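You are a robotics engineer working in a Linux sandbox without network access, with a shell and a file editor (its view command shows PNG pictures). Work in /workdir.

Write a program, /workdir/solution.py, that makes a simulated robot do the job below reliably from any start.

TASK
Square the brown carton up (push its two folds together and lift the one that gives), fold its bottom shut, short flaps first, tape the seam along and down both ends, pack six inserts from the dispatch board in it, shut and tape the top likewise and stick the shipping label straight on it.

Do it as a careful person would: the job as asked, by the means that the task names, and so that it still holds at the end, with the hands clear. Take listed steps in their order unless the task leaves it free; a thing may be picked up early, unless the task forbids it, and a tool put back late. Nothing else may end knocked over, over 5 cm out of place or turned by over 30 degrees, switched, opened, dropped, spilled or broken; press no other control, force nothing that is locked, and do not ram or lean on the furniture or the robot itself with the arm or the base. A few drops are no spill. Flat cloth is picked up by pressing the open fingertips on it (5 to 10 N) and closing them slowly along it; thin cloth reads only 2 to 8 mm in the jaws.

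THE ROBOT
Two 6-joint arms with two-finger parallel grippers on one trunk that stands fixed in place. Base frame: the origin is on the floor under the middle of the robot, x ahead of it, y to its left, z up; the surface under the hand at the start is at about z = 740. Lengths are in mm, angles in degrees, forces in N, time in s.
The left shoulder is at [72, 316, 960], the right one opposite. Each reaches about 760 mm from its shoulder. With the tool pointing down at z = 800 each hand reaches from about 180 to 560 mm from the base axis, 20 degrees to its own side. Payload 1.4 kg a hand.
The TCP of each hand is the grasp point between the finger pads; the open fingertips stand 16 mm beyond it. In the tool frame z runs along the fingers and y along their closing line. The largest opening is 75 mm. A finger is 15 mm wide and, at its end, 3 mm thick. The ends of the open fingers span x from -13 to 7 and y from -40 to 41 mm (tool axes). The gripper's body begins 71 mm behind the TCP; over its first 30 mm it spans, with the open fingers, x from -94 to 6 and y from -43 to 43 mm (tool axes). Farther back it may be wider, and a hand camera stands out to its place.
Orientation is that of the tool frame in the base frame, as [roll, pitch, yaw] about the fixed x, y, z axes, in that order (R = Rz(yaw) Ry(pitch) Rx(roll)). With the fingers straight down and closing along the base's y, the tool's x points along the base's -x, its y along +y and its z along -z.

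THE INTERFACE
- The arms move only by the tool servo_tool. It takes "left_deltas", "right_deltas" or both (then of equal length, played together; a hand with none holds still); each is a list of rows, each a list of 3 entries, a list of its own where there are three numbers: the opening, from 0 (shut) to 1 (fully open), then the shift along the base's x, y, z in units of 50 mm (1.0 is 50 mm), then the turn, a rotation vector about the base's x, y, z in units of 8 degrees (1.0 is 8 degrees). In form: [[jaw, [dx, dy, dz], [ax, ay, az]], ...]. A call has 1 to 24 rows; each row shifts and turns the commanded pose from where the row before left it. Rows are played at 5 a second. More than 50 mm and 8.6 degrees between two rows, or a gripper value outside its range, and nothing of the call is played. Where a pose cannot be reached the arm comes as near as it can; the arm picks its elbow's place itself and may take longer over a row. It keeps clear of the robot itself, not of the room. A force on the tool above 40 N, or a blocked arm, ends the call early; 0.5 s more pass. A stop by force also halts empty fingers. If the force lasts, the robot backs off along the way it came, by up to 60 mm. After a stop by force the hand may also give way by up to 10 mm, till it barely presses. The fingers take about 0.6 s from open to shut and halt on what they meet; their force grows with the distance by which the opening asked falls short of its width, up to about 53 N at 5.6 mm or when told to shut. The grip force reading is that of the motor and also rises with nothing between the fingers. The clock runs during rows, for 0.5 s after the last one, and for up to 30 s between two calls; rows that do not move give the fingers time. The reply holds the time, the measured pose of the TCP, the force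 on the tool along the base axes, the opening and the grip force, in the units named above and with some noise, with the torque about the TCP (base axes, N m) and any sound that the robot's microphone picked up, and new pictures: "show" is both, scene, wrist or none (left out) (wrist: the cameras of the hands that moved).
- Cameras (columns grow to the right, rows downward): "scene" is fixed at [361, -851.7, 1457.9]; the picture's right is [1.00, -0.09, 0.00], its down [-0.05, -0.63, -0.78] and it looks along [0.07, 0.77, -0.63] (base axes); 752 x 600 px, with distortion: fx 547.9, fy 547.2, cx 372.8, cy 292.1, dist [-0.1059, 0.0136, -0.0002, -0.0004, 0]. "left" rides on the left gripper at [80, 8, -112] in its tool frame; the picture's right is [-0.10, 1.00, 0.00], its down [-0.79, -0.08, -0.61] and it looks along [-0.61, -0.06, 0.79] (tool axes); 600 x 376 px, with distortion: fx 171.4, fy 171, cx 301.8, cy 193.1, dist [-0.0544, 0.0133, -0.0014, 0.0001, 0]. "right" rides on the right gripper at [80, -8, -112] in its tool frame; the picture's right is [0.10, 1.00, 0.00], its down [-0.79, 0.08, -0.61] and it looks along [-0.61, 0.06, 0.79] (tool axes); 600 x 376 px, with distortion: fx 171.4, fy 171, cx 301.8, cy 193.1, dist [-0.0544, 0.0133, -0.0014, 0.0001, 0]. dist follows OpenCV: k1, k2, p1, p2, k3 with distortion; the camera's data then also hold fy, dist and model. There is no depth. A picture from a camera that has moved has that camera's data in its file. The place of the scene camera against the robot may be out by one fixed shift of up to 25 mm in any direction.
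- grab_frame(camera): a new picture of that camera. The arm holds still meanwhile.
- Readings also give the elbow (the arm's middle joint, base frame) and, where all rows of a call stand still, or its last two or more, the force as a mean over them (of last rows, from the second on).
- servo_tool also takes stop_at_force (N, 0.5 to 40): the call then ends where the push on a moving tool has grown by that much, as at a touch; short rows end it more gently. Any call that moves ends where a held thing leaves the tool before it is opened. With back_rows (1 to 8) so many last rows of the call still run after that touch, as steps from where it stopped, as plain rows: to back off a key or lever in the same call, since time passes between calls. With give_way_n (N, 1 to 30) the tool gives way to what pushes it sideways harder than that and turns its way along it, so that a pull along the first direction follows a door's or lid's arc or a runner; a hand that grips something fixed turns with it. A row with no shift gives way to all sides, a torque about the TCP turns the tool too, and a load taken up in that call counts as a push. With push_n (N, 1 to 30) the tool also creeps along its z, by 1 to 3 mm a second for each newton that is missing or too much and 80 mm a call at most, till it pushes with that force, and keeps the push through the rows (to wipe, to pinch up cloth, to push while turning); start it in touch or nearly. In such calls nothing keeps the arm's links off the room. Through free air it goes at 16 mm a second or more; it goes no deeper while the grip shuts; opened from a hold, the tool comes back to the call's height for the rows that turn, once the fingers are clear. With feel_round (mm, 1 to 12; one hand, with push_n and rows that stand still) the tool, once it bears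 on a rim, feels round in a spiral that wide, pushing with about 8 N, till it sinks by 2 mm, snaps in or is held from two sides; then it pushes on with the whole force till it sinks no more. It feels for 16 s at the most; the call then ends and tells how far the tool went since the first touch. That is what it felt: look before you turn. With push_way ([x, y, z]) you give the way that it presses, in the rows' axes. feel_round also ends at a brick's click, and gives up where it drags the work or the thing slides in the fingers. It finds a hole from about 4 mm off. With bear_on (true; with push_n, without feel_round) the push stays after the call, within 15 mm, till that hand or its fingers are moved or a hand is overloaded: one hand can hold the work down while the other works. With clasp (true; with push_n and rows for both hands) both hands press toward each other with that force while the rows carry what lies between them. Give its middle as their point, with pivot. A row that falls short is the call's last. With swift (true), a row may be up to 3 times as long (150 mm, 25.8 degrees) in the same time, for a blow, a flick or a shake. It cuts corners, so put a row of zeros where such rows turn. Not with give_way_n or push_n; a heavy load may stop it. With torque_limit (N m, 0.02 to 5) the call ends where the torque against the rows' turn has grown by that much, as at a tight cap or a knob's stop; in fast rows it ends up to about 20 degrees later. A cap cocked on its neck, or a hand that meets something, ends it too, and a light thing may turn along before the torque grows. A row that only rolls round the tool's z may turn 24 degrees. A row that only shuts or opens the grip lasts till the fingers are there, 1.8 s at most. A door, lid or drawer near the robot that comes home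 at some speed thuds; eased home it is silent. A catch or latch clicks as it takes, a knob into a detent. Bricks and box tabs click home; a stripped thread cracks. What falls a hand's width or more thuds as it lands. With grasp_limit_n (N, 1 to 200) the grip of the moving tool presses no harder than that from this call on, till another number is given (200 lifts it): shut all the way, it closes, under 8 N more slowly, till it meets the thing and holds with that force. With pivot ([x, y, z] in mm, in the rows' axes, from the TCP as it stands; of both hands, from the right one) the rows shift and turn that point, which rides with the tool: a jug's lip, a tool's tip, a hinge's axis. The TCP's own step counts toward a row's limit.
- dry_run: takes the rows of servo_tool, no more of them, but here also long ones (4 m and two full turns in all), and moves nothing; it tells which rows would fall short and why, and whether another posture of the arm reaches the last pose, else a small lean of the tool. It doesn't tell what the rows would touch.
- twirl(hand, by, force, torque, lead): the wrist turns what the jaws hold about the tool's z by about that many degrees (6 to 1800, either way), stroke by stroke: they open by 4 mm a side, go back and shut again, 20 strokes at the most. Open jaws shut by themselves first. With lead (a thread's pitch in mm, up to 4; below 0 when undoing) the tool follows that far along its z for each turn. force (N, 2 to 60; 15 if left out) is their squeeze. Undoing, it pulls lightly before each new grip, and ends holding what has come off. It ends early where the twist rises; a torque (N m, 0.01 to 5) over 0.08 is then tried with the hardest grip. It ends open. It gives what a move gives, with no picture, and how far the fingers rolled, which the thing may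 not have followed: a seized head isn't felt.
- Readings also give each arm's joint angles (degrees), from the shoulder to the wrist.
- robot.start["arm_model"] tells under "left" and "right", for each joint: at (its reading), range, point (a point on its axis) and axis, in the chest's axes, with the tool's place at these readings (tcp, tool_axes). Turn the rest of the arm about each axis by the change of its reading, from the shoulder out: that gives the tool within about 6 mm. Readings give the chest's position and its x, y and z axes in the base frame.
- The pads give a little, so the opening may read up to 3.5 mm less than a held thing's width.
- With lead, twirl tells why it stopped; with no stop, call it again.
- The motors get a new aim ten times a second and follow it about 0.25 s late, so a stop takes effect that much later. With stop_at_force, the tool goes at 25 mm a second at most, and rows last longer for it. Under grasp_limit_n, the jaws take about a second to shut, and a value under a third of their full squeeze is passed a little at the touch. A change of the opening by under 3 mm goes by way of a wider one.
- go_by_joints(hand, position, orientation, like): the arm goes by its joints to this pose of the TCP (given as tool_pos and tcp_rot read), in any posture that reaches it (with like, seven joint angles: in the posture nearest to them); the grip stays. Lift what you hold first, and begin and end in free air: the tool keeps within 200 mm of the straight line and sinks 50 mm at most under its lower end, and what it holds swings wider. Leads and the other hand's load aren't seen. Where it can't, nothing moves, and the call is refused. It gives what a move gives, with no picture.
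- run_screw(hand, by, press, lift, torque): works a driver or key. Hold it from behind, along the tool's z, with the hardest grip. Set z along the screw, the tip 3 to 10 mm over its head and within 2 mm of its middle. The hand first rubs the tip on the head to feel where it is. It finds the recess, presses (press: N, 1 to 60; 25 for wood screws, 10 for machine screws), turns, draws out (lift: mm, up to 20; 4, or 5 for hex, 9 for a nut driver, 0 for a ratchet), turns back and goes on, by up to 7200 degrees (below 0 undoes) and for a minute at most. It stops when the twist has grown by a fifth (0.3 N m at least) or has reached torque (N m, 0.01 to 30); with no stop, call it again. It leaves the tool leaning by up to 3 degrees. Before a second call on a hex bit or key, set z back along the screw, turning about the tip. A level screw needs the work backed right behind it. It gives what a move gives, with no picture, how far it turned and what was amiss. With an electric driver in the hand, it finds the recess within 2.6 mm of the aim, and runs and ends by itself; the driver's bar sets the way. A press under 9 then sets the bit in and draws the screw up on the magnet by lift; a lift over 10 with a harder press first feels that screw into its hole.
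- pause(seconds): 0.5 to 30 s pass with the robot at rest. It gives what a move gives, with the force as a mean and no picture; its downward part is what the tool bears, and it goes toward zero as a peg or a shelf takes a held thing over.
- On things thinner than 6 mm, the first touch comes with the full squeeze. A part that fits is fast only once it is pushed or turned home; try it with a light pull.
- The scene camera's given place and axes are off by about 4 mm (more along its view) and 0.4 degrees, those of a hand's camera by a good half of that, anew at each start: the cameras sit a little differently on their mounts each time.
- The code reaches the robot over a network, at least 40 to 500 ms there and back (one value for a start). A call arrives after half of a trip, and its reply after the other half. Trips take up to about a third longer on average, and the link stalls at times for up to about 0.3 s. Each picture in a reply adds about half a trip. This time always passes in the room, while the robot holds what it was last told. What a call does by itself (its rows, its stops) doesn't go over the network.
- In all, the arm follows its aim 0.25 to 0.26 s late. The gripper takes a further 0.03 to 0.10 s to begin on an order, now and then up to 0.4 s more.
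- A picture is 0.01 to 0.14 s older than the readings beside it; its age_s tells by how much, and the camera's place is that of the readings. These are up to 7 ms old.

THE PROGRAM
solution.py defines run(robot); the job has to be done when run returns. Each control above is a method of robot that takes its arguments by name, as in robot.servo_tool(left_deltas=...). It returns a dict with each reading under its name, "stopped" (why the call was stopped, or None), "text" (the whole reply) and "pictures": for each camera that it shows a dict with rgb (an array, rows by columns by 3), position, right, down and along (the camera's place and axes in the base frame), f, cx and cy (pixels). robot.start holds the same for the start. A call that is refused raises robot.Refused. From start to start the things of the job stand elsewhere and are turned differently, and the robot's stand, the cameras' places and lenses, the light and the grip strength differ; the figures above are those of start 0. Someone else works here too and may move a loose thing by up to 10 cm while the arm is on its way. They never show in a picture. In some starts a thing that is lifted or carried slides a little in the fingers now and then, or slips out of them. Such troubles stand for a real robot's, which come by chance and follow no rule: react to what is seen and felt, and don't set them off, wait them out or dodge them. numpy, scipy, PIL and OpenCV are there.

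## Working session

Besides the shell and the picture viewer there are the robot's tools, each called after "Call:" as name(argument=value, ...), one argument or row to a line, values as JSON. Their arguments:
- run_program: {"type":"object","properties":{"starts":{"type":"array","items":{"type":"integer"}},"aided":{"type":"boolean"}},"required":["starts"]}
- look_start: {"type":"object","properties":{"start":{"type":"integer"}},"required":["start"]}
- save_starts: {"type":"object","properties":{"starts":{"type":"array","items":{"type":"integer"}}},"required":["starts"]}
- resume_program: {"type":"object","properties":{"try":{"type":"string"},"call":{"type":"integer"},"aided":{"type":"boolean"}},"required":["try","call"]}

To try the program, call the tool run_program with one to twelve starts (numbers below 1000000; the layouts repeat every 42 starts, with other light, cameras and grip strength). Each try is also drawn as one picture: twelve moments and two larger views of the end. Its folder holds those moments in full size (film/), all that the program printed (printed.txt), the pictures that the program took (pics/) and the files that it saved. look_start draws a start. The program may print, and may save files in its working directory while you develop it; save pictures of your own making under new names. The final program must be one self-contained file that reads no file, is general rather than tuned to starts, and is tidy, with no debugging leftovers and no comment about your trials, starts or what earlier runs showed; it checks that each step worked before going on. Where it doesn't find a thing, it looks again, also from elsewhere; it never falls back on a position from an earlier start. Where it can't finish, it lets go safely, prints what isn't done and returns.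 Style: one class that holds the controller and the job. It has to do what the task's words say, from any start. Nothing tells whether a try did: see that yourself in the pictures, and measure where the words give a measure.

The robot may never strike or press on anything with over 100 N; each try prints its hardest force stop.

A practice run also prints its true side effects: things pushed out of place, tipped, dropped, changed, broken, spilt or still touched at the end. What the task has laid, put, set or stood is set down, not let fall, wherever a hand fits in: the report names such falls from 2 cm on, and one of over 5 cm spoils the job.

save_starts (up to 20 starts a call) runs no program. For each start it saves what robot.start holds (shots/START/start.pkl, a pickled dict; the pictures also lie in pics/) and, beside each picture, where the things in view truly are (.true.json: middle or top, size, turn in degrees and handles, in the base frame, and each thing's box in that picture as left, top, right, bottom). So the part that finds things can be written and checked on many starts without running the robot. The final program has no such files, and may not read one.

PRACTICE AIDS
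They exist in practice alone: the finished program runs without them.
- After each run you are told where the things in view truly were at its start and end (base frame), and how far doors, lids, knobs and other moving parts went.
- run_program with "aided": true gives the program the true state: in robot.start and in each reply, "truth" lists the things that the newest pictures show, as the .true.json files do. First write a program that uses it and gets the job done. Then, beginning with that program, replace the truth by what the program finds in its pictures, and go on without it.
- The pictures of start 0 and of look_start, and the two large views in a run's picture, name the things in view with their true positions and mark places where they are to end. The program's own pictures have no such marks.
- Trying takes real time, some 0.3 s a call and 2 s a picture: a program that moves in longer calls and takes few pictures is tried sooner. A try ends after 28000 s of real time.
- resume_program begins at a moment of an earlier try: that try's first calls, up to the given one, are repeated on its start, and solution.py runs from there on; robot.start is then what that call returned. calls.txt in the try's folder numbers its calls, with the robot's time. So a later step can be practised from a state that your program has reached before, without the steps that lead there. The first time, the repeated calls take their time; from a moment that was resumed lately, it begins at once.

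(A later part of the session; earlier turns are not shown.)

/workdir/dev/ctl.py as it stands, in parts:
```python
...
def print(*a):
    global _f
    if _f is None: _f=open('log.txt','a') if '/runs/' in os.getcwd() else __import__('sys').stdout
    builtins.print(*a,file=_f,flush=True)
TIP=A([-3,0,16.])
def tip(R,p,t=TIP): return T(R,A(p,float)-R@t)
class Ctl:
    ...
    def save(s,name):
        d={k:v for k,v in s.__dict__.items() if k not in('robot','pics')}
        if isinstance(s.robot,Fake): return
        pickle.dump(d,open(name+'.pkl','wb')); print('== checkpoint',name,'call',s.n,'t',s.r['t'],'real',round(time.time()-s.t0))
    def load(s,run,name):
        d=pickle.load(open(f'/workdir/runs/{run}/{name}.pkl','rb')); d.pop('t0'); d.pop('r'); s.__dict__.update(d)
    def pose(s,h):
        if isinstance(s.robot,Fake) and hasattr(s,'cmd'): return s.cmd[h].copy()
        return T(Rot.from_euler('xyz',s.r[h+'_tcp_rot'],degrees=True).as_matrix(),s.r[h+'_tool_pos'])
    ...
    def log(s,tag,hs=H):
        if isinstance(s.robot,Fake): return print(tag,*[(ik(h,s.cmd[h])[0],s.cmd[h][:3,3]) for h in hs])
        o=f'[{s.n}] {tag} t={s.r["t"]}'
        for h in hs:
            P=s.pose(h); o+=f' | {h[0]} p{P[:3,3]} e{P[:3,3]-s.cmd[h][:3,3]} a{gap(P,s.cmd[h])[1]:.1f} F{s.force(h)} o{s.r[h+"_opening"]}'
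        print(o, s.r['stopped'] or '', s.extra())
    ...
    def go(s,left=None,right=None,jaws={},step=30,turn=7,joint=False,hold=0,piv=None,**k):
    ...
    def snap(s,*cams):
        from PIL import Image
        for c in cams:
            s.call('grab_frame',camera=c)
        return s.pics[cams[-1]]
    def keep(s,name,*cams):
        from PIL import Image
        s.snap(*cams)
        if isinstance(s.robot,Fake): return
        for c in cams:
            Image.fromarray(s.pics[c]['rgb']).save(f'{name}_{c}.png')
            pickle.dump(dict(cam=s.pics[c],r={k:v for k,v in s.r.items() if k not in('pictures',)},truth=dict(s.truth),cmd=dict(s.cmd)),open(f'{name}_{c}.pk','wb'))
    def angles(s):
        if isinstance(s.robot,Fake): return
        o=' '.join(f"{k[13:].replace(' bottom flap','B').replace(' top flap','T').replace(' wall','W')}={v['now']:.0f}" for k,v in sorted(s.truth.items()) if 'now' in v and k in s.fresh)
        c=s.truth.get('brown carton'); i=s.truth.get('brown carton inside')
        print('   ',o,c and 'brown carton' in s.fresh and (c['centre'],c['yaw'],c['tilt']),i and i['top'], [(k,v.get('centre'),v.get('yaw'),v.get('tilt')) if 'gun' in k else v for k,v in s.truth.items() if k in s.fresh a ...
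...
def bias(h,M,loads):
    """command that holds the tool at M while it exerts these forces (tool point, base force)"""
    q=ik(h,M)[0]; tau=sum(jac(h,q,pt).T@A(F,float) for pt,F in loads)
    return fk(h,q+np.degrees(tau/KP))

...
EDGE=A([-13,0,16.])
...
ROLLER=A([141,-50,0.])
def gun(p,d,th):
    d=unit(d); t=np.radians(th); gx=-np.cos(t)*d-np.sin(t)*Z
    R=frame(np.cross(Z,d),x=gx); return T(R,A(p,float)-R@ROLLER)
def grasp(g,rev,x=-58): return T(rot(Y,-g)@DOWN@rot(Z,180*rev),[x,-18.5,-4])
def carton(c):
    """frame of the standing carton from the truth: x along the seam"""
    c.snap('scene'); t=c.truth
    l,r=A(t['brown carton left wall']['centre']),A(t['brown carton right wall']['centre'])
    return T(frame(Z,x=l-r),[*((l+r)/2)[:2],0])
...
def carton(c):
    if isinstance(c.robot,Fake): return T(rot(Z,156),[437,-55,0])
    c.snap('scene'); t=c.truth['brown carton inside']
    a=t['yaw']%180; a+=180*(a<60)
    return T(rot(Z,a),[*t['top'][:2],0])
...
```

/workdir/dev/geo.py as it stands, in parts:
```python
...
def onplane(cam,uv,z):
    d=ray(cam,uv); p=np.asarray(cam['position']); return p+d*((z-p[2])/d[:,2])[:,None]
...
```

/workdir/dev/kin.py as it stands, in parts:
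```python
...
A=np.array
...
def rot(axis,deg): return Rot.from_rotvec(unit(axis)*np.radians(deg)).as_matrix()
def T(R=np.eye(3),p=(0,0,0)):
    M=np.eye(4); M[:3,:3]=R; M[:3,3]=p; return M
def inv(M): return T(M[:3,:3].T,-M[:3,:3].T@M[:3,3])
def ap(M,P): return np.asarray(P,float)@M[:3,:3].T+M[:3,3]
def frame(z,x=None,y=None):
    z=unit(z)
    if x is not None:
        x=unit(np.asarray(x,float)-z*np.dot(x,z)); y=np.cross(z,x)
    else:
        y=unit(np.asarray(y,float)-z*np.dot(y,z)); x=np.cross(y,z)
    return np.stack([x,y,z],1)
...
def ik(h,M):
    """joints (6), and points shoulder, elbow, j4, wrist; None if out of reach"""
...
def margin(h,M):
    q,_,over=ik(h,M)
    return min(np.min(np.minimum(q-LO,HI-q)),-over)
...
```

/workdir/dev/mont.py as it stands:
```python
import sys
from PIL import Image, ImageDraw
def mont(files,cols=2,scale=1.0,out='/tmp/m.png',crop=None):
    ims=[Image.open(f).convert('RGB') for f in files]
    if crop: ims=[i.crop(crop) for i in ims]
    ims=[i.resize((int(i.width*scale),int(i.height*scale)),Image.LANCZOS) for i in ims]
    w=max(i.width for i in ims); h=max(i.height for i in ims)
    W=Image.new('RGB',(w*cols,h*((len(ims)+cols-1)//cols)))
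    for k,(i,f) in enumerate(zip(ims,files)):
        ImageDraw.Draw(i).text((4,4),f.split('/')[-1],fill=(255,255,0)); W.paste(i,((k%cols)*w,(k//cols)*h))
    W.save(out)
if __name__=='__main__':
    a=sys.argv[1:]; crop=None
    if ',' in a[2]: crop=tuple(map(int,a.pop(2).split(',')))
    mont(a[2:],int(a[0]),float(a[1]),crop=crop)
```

View /tmp/m.png

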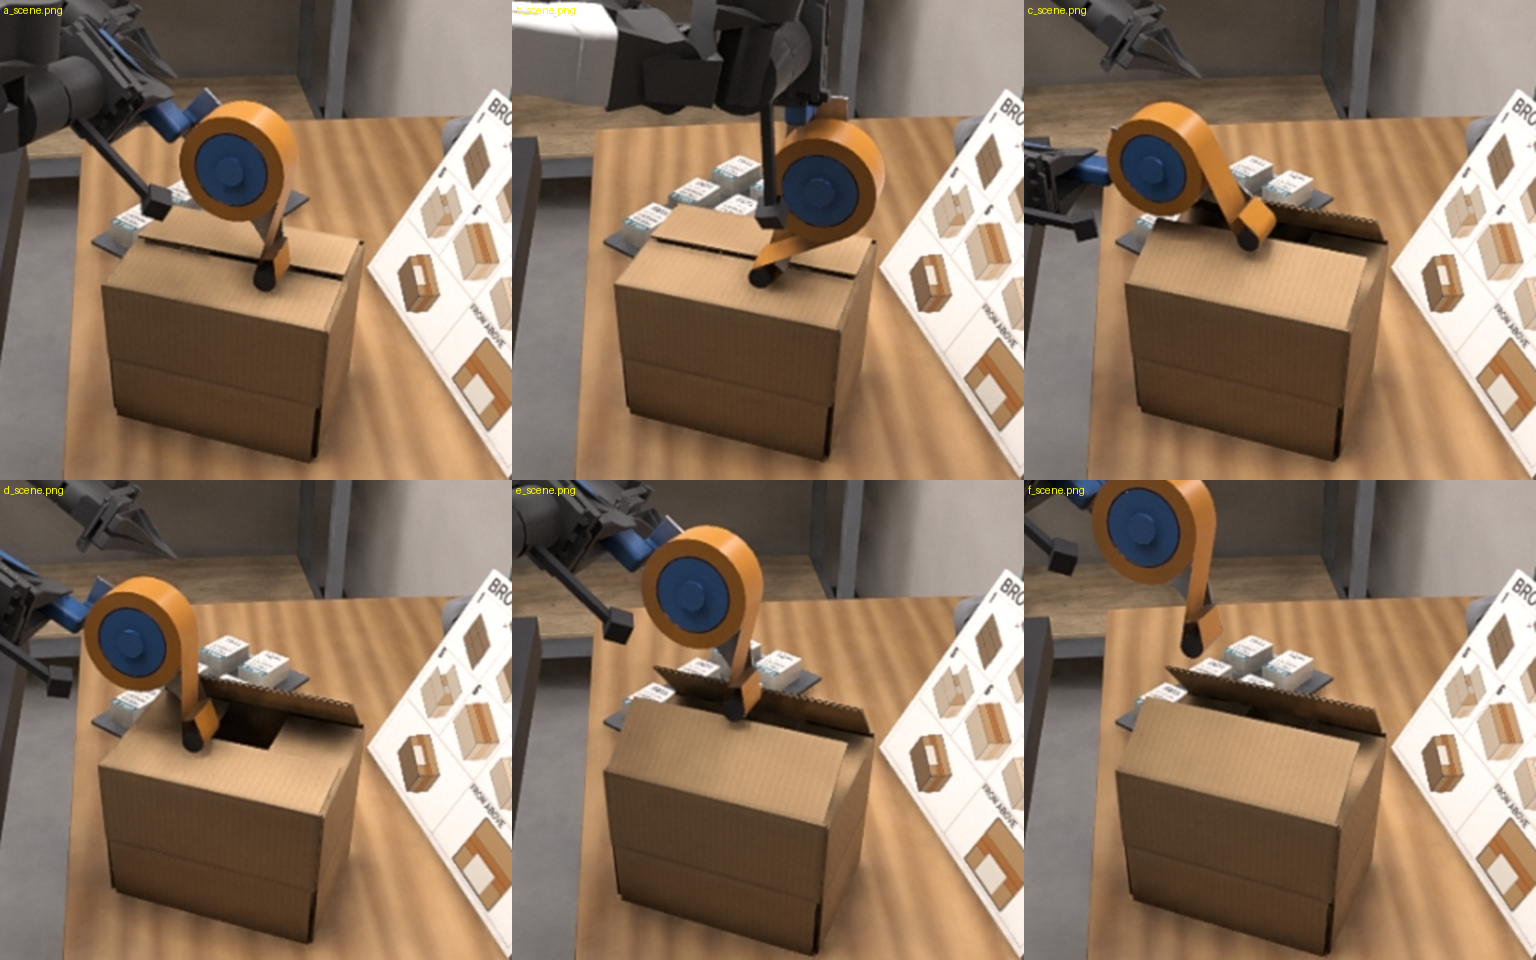

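```bash
cd /workdir/dev; python3 - <<'E'
import pickle,numpy as np
from geo import *
from kin import *
from ctl import ROLLER,grasp
np.set_printoptions(precision=1,suppress=True)
for f in ['025_start0/a','025_start0/b0','025_start0/b1','025_start0/b2','025_start0/b3','025_start0/b4','024_start0/a','024_start0/b','024_start0/c','026_start0/a','026_start0/d','027_start0/a','027_start0/b','027_start0/d','023_start0/a','023_start0/b']:
    d=pickle.load(open(f'../runs/{f}_scene.pk','rb')); t=d['truth']
    i=t['brown carton inside']; C=T(rot(Z,i['yaw']+180),[*i['top'][:2],0])
    g=t['blue tape gun']; c=ap(inv(C),g['centre']); h=ap(inv(C),g['handles'][0])
    v=h-c; a=np.degrees(np.arctan2(v[2],v[0]))+np.degrees(np.arctan2(18.5,93))
    r=np.radians(a); ro=c+A([-141*np.cos(r)+50*np.sin(r),0,-141*np.sin(r)-50*np.cos(r)])
    print(f,i['top'],i['yaw'],'alpha %.1f'%a,'roller',ro,'handle-centre y %.1f'%v[1],g['tilt'],g['yaw'],[round(t[k]['now']) for k in ('brown carton front bottom flap','brown carton back bottom flap')])
d=pickle.load(open('../runs/025_start0/b1_scene.pk','rb')); i=d['truth']['brown carton inside']; C=T(rot(Z,i['yaw']+180),[*i['top'][:2],0])
uv=(A([[1359,266],[1353,291],[1387,241],[1353,333],[1125,287]])-[1024,0])/1.6+[240,80]
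print(ap(inv(C),onplane(d['cam'],uv,929)))
E
```

```text
025_start0/a [439.0, -48.0, 921.0] -25.0 alpha 78.2 roller [-84.9   9.6 941.7] handle-centre y -1.5 88 -32.0 [90, 90]
025_start0/b0 [438.0, -50.0, 921.0] -25.0 alpha 37.7 roller [-36.3   1.  940.2] handle-centre y -1.4 86 -27.0 [90, 90]
025_start0/b1 [438.0, -51.0, 921.0] -25.0 alpha 23.4 roller [ 31.    1.5 940. ] handle-centre y 0.2 86 -26.0 [90, 90]
025_start0/b2 [437.0, -53.0, 921.0] -25.0 alpha 48.3 roller [-73.9   4.1 940.5] handle-centre y -1.2 87 -27.0 [90, 90]
025_start0/b3 [437.0, -53.0, 921.0] -25.0 alpha 88.3 roller [-42.4   2.  941.6] handle-centre y -1.0 89 -47.0 [90, 90]
025_start0/b4 [437.0, -53.0, 921.0] -25.0 alpha 130.1 roller [ 42.3  15.8 941.4] handle-centre y -5.9 89 162.0 [90, 90]
024_start0/a [439.0, -48.0, 921.0] -25.0 alpha 60.9 roller [-106.2    8.5  940.5] handle-centre y -1.2 88 -27.0 [90, 90]
024_start0/b [439.0, -49.0, 921.0] -25.0 alpha 59.5 roller [-87.8   8.8 941.1] handle-centre y -3.5 86 -30.0 [90, 89]
024_start0/c [437.0, -52.0, 921.0] -25.0 alpha 122.3 roller [ -6.9   9.2 939.6] handle-centre y -12.5 85 170.0 [90, 86]
026_start0/a [440.0, -47.0, 921.0] -24.0 alpha 41.4 roller [-62.7  12.1 941.2] handle-centre y -5.9 86 -29.0 [90, 85]
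026_start0/d [439.0, -48.0, 921.0] -25.0 alpha 24.0 roller [ 30.7   4.2 939. ] handle-centre y 1.5 86 -25.0 [90, 46]
027_start0/a [439.0, -49.0, 921.0] -25.0 alpha 41.0 roller [-43.8   9.5 940.7] handle-centre y -5.8 85 -30.0 [90, 85]
027_start0/b [440.0, -47.0, 921.0] -25.0 alpha 87.8 roller [-24.4  15.3 941.2] handle-centre y -2.8 88 -63.0 [90, 86]
027_start0/d [437.0, -53.0, 921.0] -26.0 alpha 27.2 roller [ 38.7   2.2 939.2] handle-centre y -0.0 85 -27.0 [90, 45]
023_start0/a [439.0, -49.0, 921.0] -25.0 alpha 89.1 roller [-135.    10.8  859.2] handle-centre y -2.8 87 -85.0 [82, 90]
023_start0/b [439.0, -49.0, 921.0] -25.0 alpha 88.5 roller [-134.1    8.5  905.8] handle-centre y -2.4 88 -65.0 [82, 90]
[[-126.   -16.5  929. ]
 [-131.1   30.3  929. ]
 [-143.7  -75.9  929. ]
 [-148.1   98.   929. ]
 [  92.5  104.4  929. ]]
```

```bash
cd /workdir; cat > solution.py <<'E'
import sys; sys.path.insert(0,'/workdir/dev')
from ctl import *
def run(robot):
    c=Ctl(robot); c.load('025_start0','on')
    C=c.C; K=T(p=[0,-18.5,0]); V=K@T(rot(X,-6))@inv(K)@grasp(10,1)@T(rot(Z,5)); d=C[:3,0]
    RP=ap(inv(V),ROLLER); W=[(ap(inv(V),[20,0,0]),Z*4)]
    def at(s,z,al,y=0): return gun(ap(C,[s,y,z]),d,al)@V
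    def where(tag,look=False):
        P=c.pose('right'); G=inv(C)@P@inv(V); r=c.r; o=''
        if look and not isinstance(robot,Fake):
            c.snap('scene'); t=c.truth; g=t['blue tape gun']; o=(g['tilt'],g['yaw'],t['brown carton front bottom flap']['now'],t['brown carton back bottom flap']['now'])
        print(tag,'roller',ap(G,ROLLER),'alpha',round(np.degrees(np.arctan2(-G[2,0],-G[0,0])),1),'gz',G[:3,2]*57,'F',C[:3,:3].T@A(r['right_ft_force']),r['stopped'] or '',[l for l in r['text'].split('\n') if 'heard' in l],o)
        return 'rip' in ''.join(l for l in r['text'].split('\n') if 'heard' in l)
    def cmd(s,z,al,F=(0,0)): return bias('right',at(s,z,al,-5),W+[(RP,d*F[0]+Z*F[1])])
    def mv(s,al,f=7,look=False):
        c.go(right=cmd(s,941,al,(0,-f)),step=15,turn=6,hold=1); return where((s,al,f),look)
    for k,al in enumerate((72,63,56,49,42,35)):
        mv(-85,al)
        if mv(-35,al,look=True): break
    c.keep('a','scene')
    for al in (100,108,116,124,132):
        mv(-50,al,6)
        if not mv(10,al,6): break
    c.keep('b','scene')
    c.go(right=[cmd(10,970,115),cmd(20,970,60),cmd(20,965,3)]); where('lift'); c.keep('c','scene')
    for al in (3,10,17,24,31):
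        mv(20,al)
        if mv(60,al,look=True): break
    c.keep('d','scene')
    mv(40,60,6); mv(40,130,6)
    c.go(right=[cmd(40,970,115),cmd(-40,970,35)]); where('lift')
    for f in (0,2,4,6,8):
        mv(-40,35,f)
        if mv(0,35,f): break
    c.go(right=cmd(0,1000,40),step=10); where('lift'); c.keep('e','scene'); c.angles()
    c.go(right=cmd(60,1050,40),step=10); where('lift'); c.keep('f','scene'); c.angles()
E
bash dev/fake | tail -2
```

```text
lift roller [ -14.   -26.8 1056.5] alpha 35.3 gz [-0.3 56.5 -7.7] F [-0.3  0.3 -0.7]  [] 
lift roller [  51.   -23.6 1096.8] alpha 37.3 gz [ 0.  56.5 -7.3] F [-0.3  0.3 -0.7]  [] 
```

Call:
resume_program(
  try="025_start0",
  call=210,
  aided=true,
)

```text
start 0: the program ran to its end; ended at 399 s after 30 calls; force stops 0; side effects: pk gun is still touched; picture: runs/028_start0/film.png
truly, at the start (base frame, mm): brown carton middle [429.0, 29.0, 742.0], turned -92.0 degrees; insert middle [388.0, 241.0, 765.0], turned 134.0 degrees; brown carton inside top [384.0, 30.0, 828.0], turned -92.0 degrees; insert middle [330.0, 299.0, 765.0], turned 136.0 degrees; insert middle [474.0, 443.0, 765.0], turned 133.0 degrees; insert middle [460.0, 313.0, 765.0], turned 135.0 degrees; insert middle [402.0, 371.0, 765.0], turned 137.0 degrees; insert middle [532.0, 386.0, 765.0], turned 136.0 degrees; shipping label middle [485.0, -489.0, 823.0], turned -86.0 degrees; brown carton front bottom flap middle [335.0, 32.0, 742.0], turned to 0.0 degrees (shut 90.0, open 0.0); brown carton left bottom flap middle [340.0, 67.0, 749.0], turned to 0.0 degrees (shut 90.0, open 0.0); brown carton back bottom flap middle [330.0, -138.0, 752.0], turned to 0.0 degrees (shut 90.0, open 0.0); brown carton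 right bottom flap middle [333.0, -173.0, 745.0], turned to -0.0 degrees (shut 90.0, open 0.0); brown carton left wall middle [430.0, 64.0, 749.0], turned to 2.0 degrees (shut 90.0, open 0.0); brown carton back wall middle [424.0, -141.0, 752.0], turned to 178.0 degrees (shut 90.0, open 0.0); brown carton right wall middle [423.0, -176.0, 745.0], turned to 2.0 degrees (shut 90.0, open 0.0)
truly, at the end (base frame, mm): brown carton middle [401.0, -131.0, 876.0], turned -25.0 degrees; insert middle [388.0, 241.0, 765.0], turned 134.0 degrees; brown carton inside top [438.0, -52.0, 921.0], turned -25.0 degrees; insert middle [330.0, 299.0, 765.0], turned 136.0 degrees; insert middle [474.0, 443.0, 765.0], turned 133.0 degrees; insert middle [460.0, 313.0, 765.0], turned 135.0 degrees; insert middle [402.0, 371.0, 765.0], turned 137.0 degrees; insert middle [532.0, 386.0, 765.0], turned 136.0 degrees; shipping label middle [485.0, -489.0, 823.0], turned -86.0 degrees; blue tape gun middle [311.0, 13.0, 1177.0], turned -26.0 degrees; brown carton back wall middle [474.0, 27.0, 876.0], turned to 90.1 degrees (shut 90.0, open 0.0); brown carton left bottom flap middle [366.0, -19.0, 923.0], turned to 90.0 degrees (shut 90.0, open 0.0); brown carton back bottom flap middle [456.0, -12.0, 927.0], turned to 90.2 degrees (shut 90.0, open 0.0); dispatch board middle [434.0, 345.0, 744.0], turned 135.0 degrees; brown carton left wall middle [327.0, -1.0, 876.0], turned to 89.9 degrees (shut 90.0, open 0.0); brown carton front bottom flap middle [419.0, -92.0, 927.0], turned to 90.2 degrees (shut 90.0, open 0.0)
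truly, parts that move: brown carton front bottom flap turns from 90 (shut) to 0 (open) degrees: 0 at the start, 0 to 90.3 on the way, 90.2 at the end; brown carton left bottom flap turns from 90 (shut) to 0 (open) degrees: 0 at the start, 0 to 90.1 on the way, 90 at the end; brown carton back bottom flap turns from 90 (shut) to 0 (open) degrees: 0 at the start, 0 to 90.3 on the way, 90.2 at the end; brown carton right bottom flap turns from 90 (shut) to 0 (open) degrees: -0 at the start, -0 to 90.8 on the way, 90.8 at the end; brown carton left wall turns from 90 (shut) to 0 (open) degrees: 2 at the start, 2 to 89.9 on the way, 89.9 at the end; brown carton back wall turns from 90 (shut) to 0 (open) degrees: 178 at the start, 90.1 to 178 on the way, 90.1 at the end; brown carton right wall turns from 90 (shut) to 0 (open) degrees: 2 at the start, 2 to 89.9 on the way, 89.9 at the end; brown carton left top flap turns from 90 (shut) to 0 (open) degrees: 0 at the start, 0 to 0 on the way, 0 at the end
```

```bash
cd /workdir; bash dev/lg 200; cd runs/028_start0; python3 ../../dev/mont.py 3 1.5 240,80,560,380 ?_scene.png
```

```text
028_start0/
(-85, 72, 7) roller [-78.6  -0.1 939.3] alpha 74.0 gz [ 0.2 57.  -0.3] F [-2.2 -1.1  5.1]  [] 
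(-35, 72, 7) roller [-41.6  -1.6 938.8] alpha 70.7 gz [-1.  57.   0.1] F [-3.7 -1.6  4.6]  ['heard: rip'] (86, -27.0, 89.6, 90.3)
(-50, 100, 6) roller [-55.7  -9.5 945.4] alpha 96.3 gz [-0.6 57.  -1.7] F [5.4 1.9 0.3]  ['heard: rip'] 
(10, 100, 6) roller [ -7.1  -7.4 946. ] alpha 96.3 gz [-0.9 57.  -2.2] F [-3.3 -1.9  6.2]  ['heard: rip'] 
(-50, 108, 6) roller [-39.5  -1.7 947.2] alpha 107.1 gz [-0.9 57.  -0.8] F [5.8 0.9 1.4]  ['heard: rip'] 
(10, 108, 6) roller [  4.8   0.5 947.8] alpha 106.5 gz [-1.2 57.  -1.5] F [-5.5 -0.8  8.2]  [] 
lift roller [ 29.6  -2.8 955.1] alpha 4.7 gz [-1.1 57.   1.5] F [-0.3  0.5 -2. ]  [] 
(20, 3, 7) roller [ 28.2   3.7 924.5] alpha 5.3 gz [-0.  57.   2.3] F [ 0.2 -0.1  3.7]  ['heard: snap, rip'] 
(60, 3, 7) roller [ 63.8   7.8 924.7] alpha 4.0 gz [-0.4 56.9  2.9] F [-3.4  3.4  1.4]  ['heard: rip'] (80, -26.0, 90.2, 90.3)
(40, 60, 6) roller [ 35.7   4.2 936.4] alpha 58.2 gz [ 0.1 57.   0.6] F [1.3 1.5 0. ]  ['heard: rip, rip'] 
(40, 130, 6) roller [ 45.1  -6.6 951.2] alpha 129.6 gz [ 1.  57.  -0.8] F [2.9 0.5 3.8]  ['heard: rip, rip'] 
lift roller [-18.4   1.  946.8] alpha 39.2 gz [-2.1 56.9  2.9] F [-1.9 -2.5 -2.2]  ['heard: rip, snap'] 
(-40, 35, 0) roller [-29.9   2.5 936.7] alpha 36.4 gz [-0.7 57.   1.4] F [-1.5 -1.  -1.3]  [] 
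(0, 35, 0) roller [  6.5  -2.4 937.5] alpha 35.0 gz [-1.3 57.   1.7] F [-1.9 -3.  -2.4]  [] 
(-40, 35, 2) roller [-30.9   8.  934.1] alpha 36.0 gz [ 0.3 57.   1.2] F [ 1.5  2.2 -1.6]  [] 
(0, 35, 2) roller [  6.9  -3.  934.9] alpha 35.7 gz [-1.2 57.   1.4] F [-2.5 -2.8 -1.7]  [] 
(-40, 35, 4) roller [-30.1   9.2 932.5] alpha 36.2 gz [ 0.4 57.   1.3] F [ 2.5  2.  -0.1]  [] 
(0, 35, 4) roller [  7.8  -2.9 933.7] alpha 35.7 gz [-1.4 57.   1.7] F [-1.7 -2.5 -0.5]  [] 
(-40, 35, 6) roller [-28.2   8.6 930.6] alpha 36.3 gz [ 0.1 57.   1.6] F [2.  2.6 0.7]  ['heard: rip'] 
(0, 35, 6) roller [  5.5  -0.  931.6] alpha 35.4 gz [-1.3 56.9  2.2] F [-1.9 -3.   1.9]  ['heard: rip'] 
lift roller [  7.8  -0.4 991.3] alpha 40.1 gz [-0.2 57.   0.6] F [ 1.4  0.9 -7.8]  [] 
    backB=90 backW=90 frontB=90 leftB=90 leftW=90 ([401.0, -131.0, 876.0], -25.0, 90) [438.0, -52.0, 921.0] [('blue tape gun', [363.0, -10.0, 1121.0], -28.0, 82)]
lift roller [  66.1   -4.1 1048.2] alpha 39.8 gz [-1.6 57.  -0.2] F [-0.7  2.3 -7.2]  ['heard: snap'] 
    backB=90 backW=90 frontB=90 leftB=90 leftW=90 ([401.0, -131.0, 876.0], -25.0, 90) [438.0, -52.0, 921.0] [('blue tape gun', [311.0, 13.0, 1177.0], -26.0, 82)]
```

View /tmp/m.png

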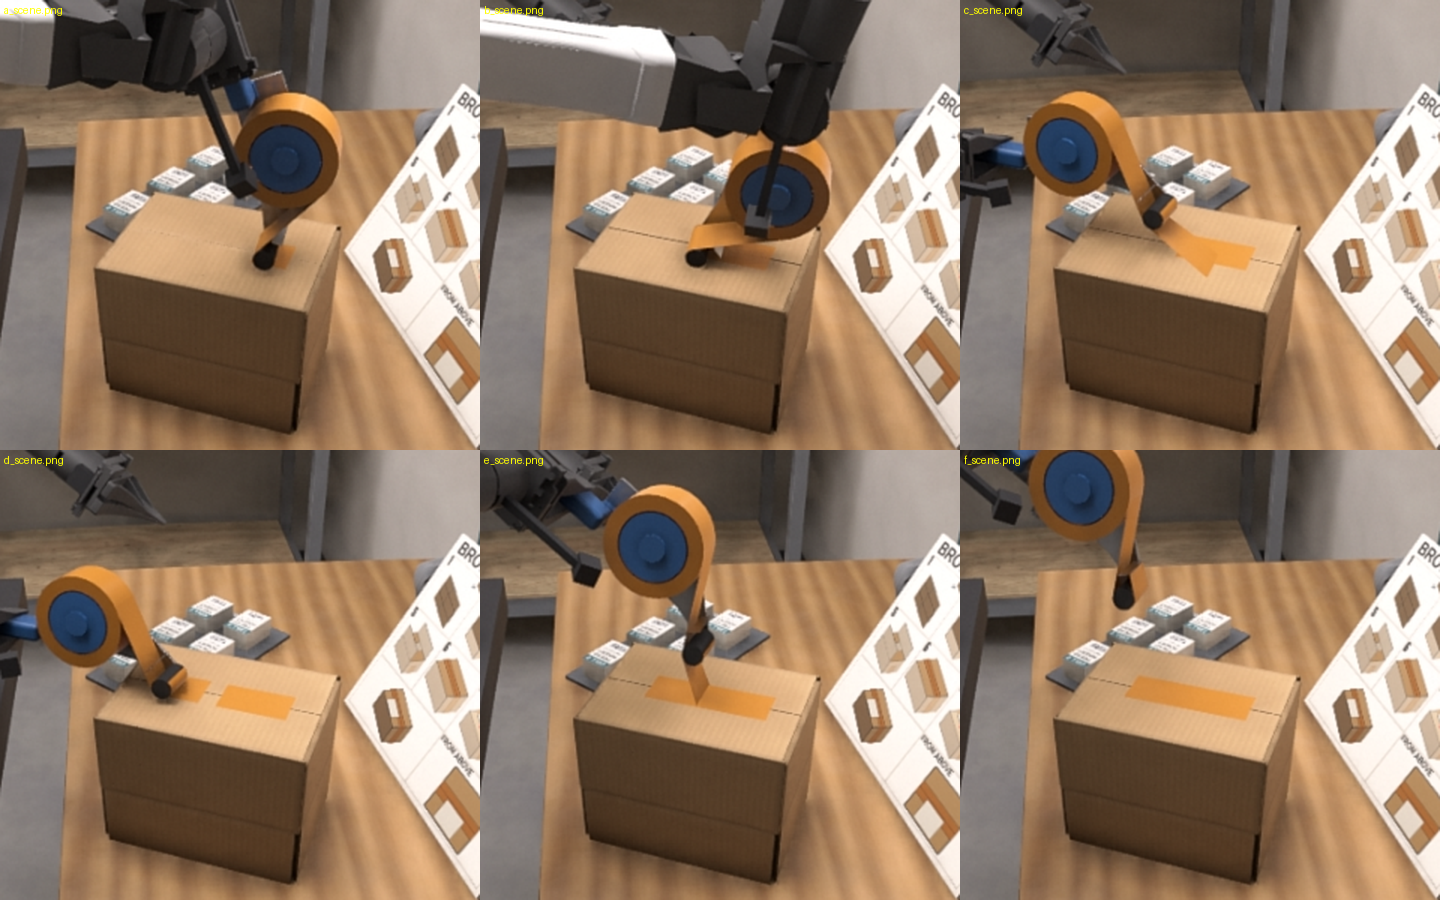

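```bash
cd /workdir/dev; cat >> ctl.py <<'E'
def gunpose(g):
    """true gun frame from the truth record (roll about the handle from the tilt, sign unknown: left out)"""
    c=A(g['centre']); v=A(g['handles'][0])-c
    return c,v
def trueroller(C,g):
    c=ap(inv(C),g['centre']); v=ap(inv(C),g['handles'][0])-c
    a=np.arctan2(v[2],v[0])+np.arctan2(18.5,93)
    lean=v[1]/93
    return c+A([-141*np.cos(a)+50*np.sin(a),-141*lean,-141*np.sin(a)-50*np.cos(a)]),np.degrees(a)
E
python3 - <<'E'
from ctl import *
for f in ['023_start0/a','023_start0/b','024_start0/a','024_start0/b','024_start0/c','025_start0/a','025_start0/b0','025_start0/b1','025_start0/b2','025_start0/b3','025_start0/b4','026_start0/a','027_start0/a','028_start0/a','028_start0/b','028_start0/c','028_start0/d','028_start0/e']:
    d=pickle.load(open(f'../runs/{f}_scene.pk','rb')); t=d['truth']
    i=t['brown carton inside']; C=T(rot(Z,i['yaw']+180),[*i['top'][:2],0])
    r=d['r']; P=T(Rot.from_euler('xyz',r['right_tcp_rot'],degrees=True).as_matrix(),r['right_tool_pos'])
    G=inv(C)@P@inv(grasp(10,1)@T(rot(Z,5))); ro,a=trueroller(C,t['blue tape gun'])
    print(f,'true',ro,round(a),'true-read',ro-ap(G,ROLLER),'F',C[:3,:3].T@A(r['right_ft_force']))
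E
```

```text
023_start0/a true [-135.    15.   859.2] 89 true-read [-14.5  10.4  -5.6] F [-8.8 -1.5 -4.3]
023_start0/b true [-134.1   12.1  905.8] 89 true-read [-12.7  12.1  -5.6] F [-2.9  0.4 -7.8]
024_start0/a true [-106.2   10.3  940.5] 61 true-read [-8.1  5.9  4.3] F [1.  0.2 0.4]
024_start0/b true [-87.8  14.1 941.1] 59 true-read [-12.1   8.5   4.9] F [0.8 0.5 1.8]
024_start0/c true [ -6.9  28.2 939.6] 122 true-read [ 9.6 30.4 -4.3] F [1.6 0.4 8.8]
025_start0/a true [-84.9  11.8 941.7] 78 true-read [-8.8  7.3  0.6] F [-2.2 -0.6  6.1]
025_start0/b0 true [-36.3   3.2 940.2] 38 true-read [-9.2  0.5  9.3] F [-2.5 -3.2  2.3]
025_start0/b1 true [ 31.    1.3 940. ] 23 true-read [-6.8 -1.6 11.8] F [-1.7 -1.1  2.7]
025_start0/b2 true [-73.9   5.8 940.5] 48 true-read [-7.6  2.9  7.7] F [3.8 2.1 0.9]
025_start0/b3 true [-42.4   3.5 941.6] 88 true-read [-5.   7.6 -2. ] F [3.6 1.2 1.3]
025_start0/b4 true [ 42.3  24.7 941.4] 130 true-read [ 1.5 17.6 -5.4] F [-6.  -1.9  7. ]
026_start0/a true [-62.7  21.1 941.2] 41 true-read [-10.4   7.1   8.1] F [-3.7 -1.7  2.2]
027_start0/a true [-43.8  18.3 940.7] 41 true-read [-10.4   7.    9.7] F [-3.5 -1.7  4.3]
028_start0/a true [-53.   -2.2 941.5] 68 true-read [-10.7  -2.6   2.6] F [-3.7 -1.6  4.6]
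028_start0/b true [ -0.2   5.  942.4] 105 true-read [-4.7  3.4 -5.3] F [-5.5 -0.8  8.2]
028_start0/c true [ 26.8  -8.3 967.7] 2 true-read [-2.7 -6.6 12.3] F [-0.3  0.5 -2. ]
028_start0/d true [ 60.6  -1.  940.2] 0 true-read [-3.1 -9.8 15.2] F [-3.4  3.4  1.4]
028_start0/e true [  4.4  -6.2 995.4] 38 true-read [-3.6 -5.9  4. ] F [ 1.4  0.9 -7.8]
```

```bash
cd /workdir; cat > solution.py <<'E'
import sys; sys.path.insert(0,'/workdir/dev')
from ctl import *
def run(robot):
    c=Ctl(robot); c.load('022_start0','start'); fake=isinstance(robot,Fake)
    C=c.C; K=T(p=[0,-18.5,0]); V=K@T(rot(X,3))@inv(K)@grasp(10,1)@T(rot(Z,5)); d=C[:3,0]
    RP=ap(inv(V),ROLLER); W=[(ap(inv(V),[20,0,0]),Z*4)]
    def hold(s,z,y=35,e=56,w=3): return C@tip(rot(Z,w)@frame([0,np.cos(np.radians(e)),-np.sin(np.radians(e))],x=Z),[s,y,z],EDGE)
    c.go(left=bias('left',hold(45,929),[(A([-30,0,0]),-Z*12)]),step=10,hold=2); c.log('held',['left'])
    off=np.zeros(3)
    def mv(s,z,al,F=(0,0),free=(0,1,0),g=.7,**k):
        M=gun(ap(C,A([s,0,z])+off),d,al)@V
        c.go(right=bias('right',M,W+[(RP,d*F[0]+Z*F[1])]),step=15,turn=6,hold=1,**k); r=c.r
        if fake: return print(s,z,al,ik('right',M)[0],round(margin('right',M)))
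        C2=carton(c); t=c.truth; g_=t['blue tape gun']; p,a=trueroller(C2,g_)
        print((s,z,al),'true',p,round(a),'off',off,'F',C[:3,:3].T@A(r['right_ft_force']),r['stopped'] or '',[l for l in r['text'].split('\n') if 'heard' in l],g_['tilt'],t['brown carton front bottom flap']['now'],t['brown carton back bottom flap']['now'],ap(inv(C),C2[:3,3])[:2])
        off[:]+=g*A(free)*(A([s,-1,z])-p)
    for i in range(2): mv(-150,880,92,free=(1,1,1))
    mv(-134.5,880,92,(4,0),(0,1,1)); mv(-134.5,880,92,(5,0),(0,1,1))
    for z in (900,920): mv(-134.5,z,92,(4,1),(0,1,1))
    c.keep('a','scene','left')
    mv(-133,938,88,(3,0),(0,1,1)); mv(-122,944,82,(2,-2),(0,1,0)); off[2]=0
    for s,al in ((-100,78),(-75,75),(-50,75)): mv(s,941,al,(2,-6),(.5,1,0))
    c.keep('b','scene','left')
    c.go(left=[hold(45,950),hold(20,950,-58,52),bias('left',hold(-10,929,-58,52),[(TIP,-Z*12)])],step=15,hold=2); c.log('held',['left'])
    for s,al in ((-15,70),(20,62),(55,55),(90,50),(112,46)): mv(s,941,al,(2,-6),(.5,1,0))
    c.keep('c','scene','left'); c.save('corner')
    mv(131,938,45,(0,-4),(0,1,0)); mv(134.5,920,45,(-4,-1),(0,1,1)); mv(134.5,900,45,(-5,-1),(0,1,1)); mv(134.5,880,45,(-5,-1),(0,1,1))
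    c.keep('d','scene','left')
    mv(134.5,880,35,(-5,0),(0,1,1)); mv(134.5,880,27,(-5,0),(0,1,1))
    c.keep('e','scene','left')
    mv(160,890,40,(0,0),(0,0,0)); mv(190,950,50,(0,0),(0,0,0)); mv(190,1000,60,(0,0),(0,0,0)); c.keep('f','scene','left')
E
bash dev/fake | tail -28
```

```text
held (array([ 33.3,  42.2,  74.8,  63.8,  63.7, 103.5]), array([375.2, -40.5, 893.5]))
-150 880 92 [ 4.  32.8 72.8  3.1 33.1 -8.8] 31
-150 880 92 [ 4.  32.8 72.8  3.1 33.1 -8.8] 31
-134.5 880 92 [ 5.  29.4 78.1  0.7 34.  -8.3] 32
-134.5 880 92 [ 5.  29.4 78.1  0.7 34.  -8.3] 32
-134.5 900 92 [ 5.  29.3 73.8  5.2 34.  -8.3] 32
-134.5 920 92 [ 5.  29.6 68.8  9.9 34.  -8.3] 32
-133 938 88 [  6.2  25.4  70.8  10.8  35.8 -11. ] 34
-122 944 82 [  9.   17.2  81.2   6.6  39.4 -14.8] 37
-100 941 78 [ 12.4   9.5  92.3   1.6  43.2 -17. ] 41
-75 941 75 [ 16.2   2.8 100.6  -1.3  47.4 -18.4] 45
-50 941 75 [ 19.   -1.3 104.8  -2.   50.1 -17.7] 48
held (array([20.6, 63.2, 39.4, 84.3, 61.9, 88.2]), array([470.4,  21.1, 885.7]))
-15 941 70 [ 26.8  -9.9 114.2  -4.5  58.4 -20.4] 56
20 941 62 [ 39.1 -18.5 123.9  -7.6  71.6 -25.7] 51
55 941 55 [ 53.2 -23.4 130.6 -10.8  86.4 -30.6] 44
90 941 50 [ 66.4 -24.3 134.2 -14.  100.1 -34.2] 41
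112 941 46 [ 75.4 -23.  136.1 -17.7 109.4 -37.3] 39
131 938 45 [ 80.6 -21.4 136.6 -19.7 114.7 -37.8] 38
134.5 920 45 [ 81.4 -20.  139.9 -24.4 115.5 -37.8] 35
134.5 900 45 [ 81.4 -18.3 143.6 -29.8 115.5 -37.8] 31
134.5 880 45 [ 81.4 -15.9 147.  -35.6 115.5 -37.8] 28
134.5 880 35 [ 88.7  -7.  149.9 -48.9 123.5 -47.8] 25
134.5 880 27 [ 93.2   2.4 151.4 -61.4 128.4 -56.4] 24
160 890 40 [ 90.5 -11.  145.1 -39.1 125.  -42.2] 30
190 950 50 [ 89.2 -19.1 128.6 -12.8 122.7 -31.5] 46
190 1000 60 [ 80.3 -21.3 113.1   6.  112.7 -22.2] 62
```

Call:
resume_program(
  try="022_start0",
  call=204,
  aided=true,
)

```text
start 0: the program ran to its end; ended at 378 s after 64 calls; force stops 0; side effects: pk carton front bottom is still touched; pk gun is still touched; picture: runs/029_start0/film.png
truly, at the start (base frame, mm): brown carton middle [429.0, 29.0, 742.0], turned -92.0 degrees; insert middle [388.0, 241.0, 765.0], turned 134.0 degrees; brown carton inside top [384.0, 30.0, 828.0], turned -92.0 degrees; insert middle [330.0, 299.0, 765.0], turned 136.0 degrees; insert middle [474.0, 443.0, 765.0], turned 133.0 degrees; insert middle [460.0, 313.0, 765.0], turned 135.0 degrees; insert middle [402.0, 371.0, 765.0], turned 137.0 degrees; insert middle [532.0, 386.0, 765.0], turned 136.0 degrees; shipping label middle [485.0, -489.0, 823.0], turned -86.0 degrees; brown carton front bottom flap middle [335.0, 32.0, 742.0], turned to 0.0 degrees (shut 90.0, open 0.0); brown carton left bottom flap middle [340.0, 67.0, 749.0], turned to 0.0 degrees (shut 90.0, open 0.0); brown carton back bottom flap middle [330.0, -138.0, 752.0], turned to 0.0 degrees (shut 90.0, open 0.0); brown carton right bottom flap middle [333.0, -173.0, 745.0], turned to -0.0 degrees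 (shut 90.0, open 0.0); brown carton left wall middle [430.0, 64.0, 749.0], turned to 2.0 degrees (shut 90.0, open 0.0); brown carton back wall middle [424.0, -141.0, 752.0], turned to 178.0 degrees (shut 90.0, open 0.0); brown carton right wall middle [423.0, -176.0, 745.0], turned to 2.0 degrees (shut 90.0, open 0.0)
truly, at the end (base frame, mm): brown carton middle [393.0, -118.0, 876.0], turned -19.0 degrees; insert middle [388.0, 241.0, 765.0], turned 134.0 degrees; brown carton inside top [421.0, -36.0, 921.0], turned -19.0 degrees; insert middle [330.0, 299.0, 765.0], turned 136.0 degrees; insert middle [474.0, 443.0, 765.0], turned 133.0 degrees; insert middle [460.0, 313.0, 765.0], turned 135.0 degrees; insert middle [402.0, 371.0, 765.0], turned 137.0 degrees; insert middle [532.0, 386.0, 765.0], turned 136.0 degrees; shipping label middle [485.0, -489.0, 823.0], turned -86.0 degrees; brown carton front bottom flap middle [407.0, -77.0, 927.0], turned to 90.3 degrees (shut 90.0, open 0.0); brown carton left bottom flap middle [344.0, -7.0, 923.0], turned to 90.1 degrees (shut 90.0, open 0.0); blue tape gun middle [508.0, -49.0, 1094.0], turned -92.0 degrees; brown carton back bottom flap middle [430.0, 8.0, 933.0], turned to 82.6 degrees (shut 90.0, open 0.0); brown carton left wall middle [303.0, 5.0, 876.0], turned to 92.1 degrees (shut 90.0, open 0.0); brown carton right bottom flap middle [492.0, -62.0, 923.0], turned to 90.7 degrees (shut 90.0, open 0.0); brown carton back wall middle [444.0, 48.0, 876.0], turned to 87.9 degrees (shut 90.0, open 0.0)
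truly, parts that move: brown carton front bottom flap turns from 90 (shut) to 0 (open) degrees: 0 at the start, 0 to 90.3 on the way, 90.3 at the end; brown carton left bottom flap turns from 90 (shut) to 0 (open) degrees: 0 at the start, 0 to 90.1 on the way, 90.1 at the end; brown carton back bottom flap turns from 90 (shut) to 0 (open) degrees: 0 at the start, 0 to 90.3 on the way, 82.6 at the end; brown carton right bottom flap turns from 90 (shut) to 0 (open) degrees: -0 at the start, -0 to 90.8 on the way, 90.7 at the end; brown carton left wall turns from 90 (shut) to 0 (open) degrees: 2 at the start, 2 to 92.1 on the way, 92.1 at the end; brown carton back wall turns from 90 (shut) to 0 (open) degrees: 178 at the start, 87.9 to 178 on the way, 87.9 at the end; brown carton right wall turns from 90 (shut) to 0 (open) degrees: 2 at the start, 2 to 2 on the way, 2 at the end
```

```bash
cd /workdir; bash dev/lg 230; cd runs/029_start0; python3 ../../dev/mont.py 3 1.1 100,40,560,400 ?_scene.png
```

```text
029_start0/
[25] held t=329.2 | l p[380.5 -64.3 942.3] e[  5.3 -23.8  48.8] a9.5 F[-4.6  2.1  7.8] o0.0  
(-150, 880, 92) true [-144.3   12.4  870.8] 91 off [0. 0. 0.] F [-3.3 -1.7 -2.8]  [] 88 84.4 78.5 [ 0. -0.]
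(-150, 880, 92) true [-156.6    9.4  886.2] 89 off [-4.  -9.4  6.4] F [ 5.9  2.7 -6.6]  [] 88 84.5 78.5 [ 0. -0.]
(-134.5, 880, 92) true [-132.8    5.6  860.5] 93 off [  0.6 -16.6   2.1] F [-11.4  -3.   -3.2]  [] 87 84.9 78.6 [ 0. -0.]
(-134.5, 880, 92) true [-133.8    3.3  866. ] 92 off [  0.6 -21.2  15.7] F [-4.4  0.  -7.5]  [] 87 85.2 78.7 [0.9 0.4]
(-134.5, 900, 92) true [-134.2   -2.3  906.4] 92 off [  0.6 -24.2  25.5] F [-2.3  2.  -6.6]  [] 88 85.3 78.7 [0.9 0.4]
(-134.5, 920, 92) true [-131.1   -3.8  931.7] 92 off [  0.6 -23.3  21.1] F [-1.2  0.9 -5.1]  [] 88 85.4 78.7 [0.9 0.4]
(-133, 938, 88) true [-125.9   -4.7  935.7] 90 off [  0.6 -21.4  12.9] F [-8.1 -3.5 -1.2]  [] 88 85.6 78.7 [0.9 0.4]
(-122, 944, 82) true [-127.8    5.2  934.5] 82 off [  0.6 -18.8  14.5] F [-7.9 -3.4  0. ]  [] 87 85.8 78.7 [0.9 0.4]
(-100, 941, 78) true [-128.6    4.   933.7] 74 off [  0.6 -23.1   0. ] F [-7.1 -1.9  3.3]  [] 88 85.9 78.8 [0.9 0.4]
(-75, 941, 75) true [-127.6    5.4  933.7] 67 off [ 10.6 -26.6   0. ] F [-8.9 -2.   0.8]  [] 88 86.6 79.0 [ 2.2 -0.1]
(-50, 941, 75) true [-126.1   12.3  935.6] 63 off [ 29.  -31.1   0. ] F [-11.9  -3.3  -1.1]  [] 88 90.3 79.8 [15.2 -1.8]
[52] held t=352.7 | l p[371.5 -59.1 939.8] e[-98.9 -80.2  54.1] a4.6 F[-3.4  1.4 10.2] o0.0  ['left hand out of reach, approached as far as the arm can: row 1 (row 1: the arm would meet the other arm; short by 9.0 mm and 1.0 degre
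(-15, 941, 70) true [-125.    13.3  935.6] 63 off [ 55.7 -40.5   0. ] F [-12.3  -2.7  -0.3]  [] 88 90.3 79.8 [15.2 -1.8]
(20, 941, 62) true [-125.9   12.9  935.6] 63 off [ 94.2 -50.5   0. ] F [-11.4  -3.   -0.6]  [] 88 90.3 79.8 [16.1 -1.3]
(55, 941, 55) true [-126.4   14.3  935.7] 63 off [145.3 -60.3   0. ] F [-12.6  -2.9  -0.4]  [] 88 90.3 79.8 [16.1 -1.3]
(90, 941, 50) true [-126.4   14.3  935.7] 63 off [208.8 -71.    0. ] F [-12.   -2.2   0. ]  [] 88 90.3 79.8 [16.1 -1.3]
(112, 941, 46) true [-126.4   14.3  935.7] 63 off [284.5 -81.7   0. ] F [-11.3  -2.4  -1.2]  [] 88 90.3 79.8 [16.1 -1.3]
== checkpoint corner call 64 t 358.9 real 80
(131, 938, 45) true [-126.7   11.4  935.8] 63 off [367.9 -92.5   0. ] F [-12.3  -2.4  -0.9]  [] 88 90.3 79.8 [16.1 -1.3]
(134.5, 920, 45) true [-126.8   13.2  935.3] 61 off [ 367.9 -101.2    0. ] F [-2.6  2.  -1.9]  [] 87 90.3 79.8 [16.1 -1.3]
(134.5, 900, 45) true [-128.3   13.   934.5] 61 off [ 367.9 -111.1  -10.7] F [-4.   0.9  2.5]  [] 86 90.3 79.8 [16.1 -1.3]
(134.5, 880, 45) true [-128.3   13.   934.5] 61 off [ 367.9 -120.9  -34.9] F [-3.4  1.5  3.7]  [] 86 90.3 79.8 [16.1 -1.3]
(134.5, 880, 35) true [-129.5    9.7  934.6] 61 off [ 367.9 -130.7  -73. ] F [-3.5  1.3  2.5]  [] 86 90.3 79.8 [16.1 -1.3]
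(134.5, 880, 27) true [-128.4    9.7  933.4] 61 off [ 367.9 -138.2 -111.2] F [-3.3  1.7  3.8]  [] 86 90.3 79.8 [16.1 -1.3]
(160, 890, 40) true [-127.4    7.9  934.8] 63 off [ 367.9 -145.7 -148.6] F [-2.1  4.  -0.7]  [] 87 90.3 79.8 [16.1 -1.3]
(190, 950, 50) true [-126.9   13.8  934.5] 63 off [ 367.9 -145.7 -148.6] F [-2.5  3.9 -1.6]  [] 87 90.3 79.8 [16.1 -1.3]
(190, 1000, 60) true [-39.1   2.4 952.1] 89 off [ 367.9 -145.7 -148.6] F [ 1.1  3.6 -5.9]  [] 84 90.3 82.6 [21.8 -4.2]
```

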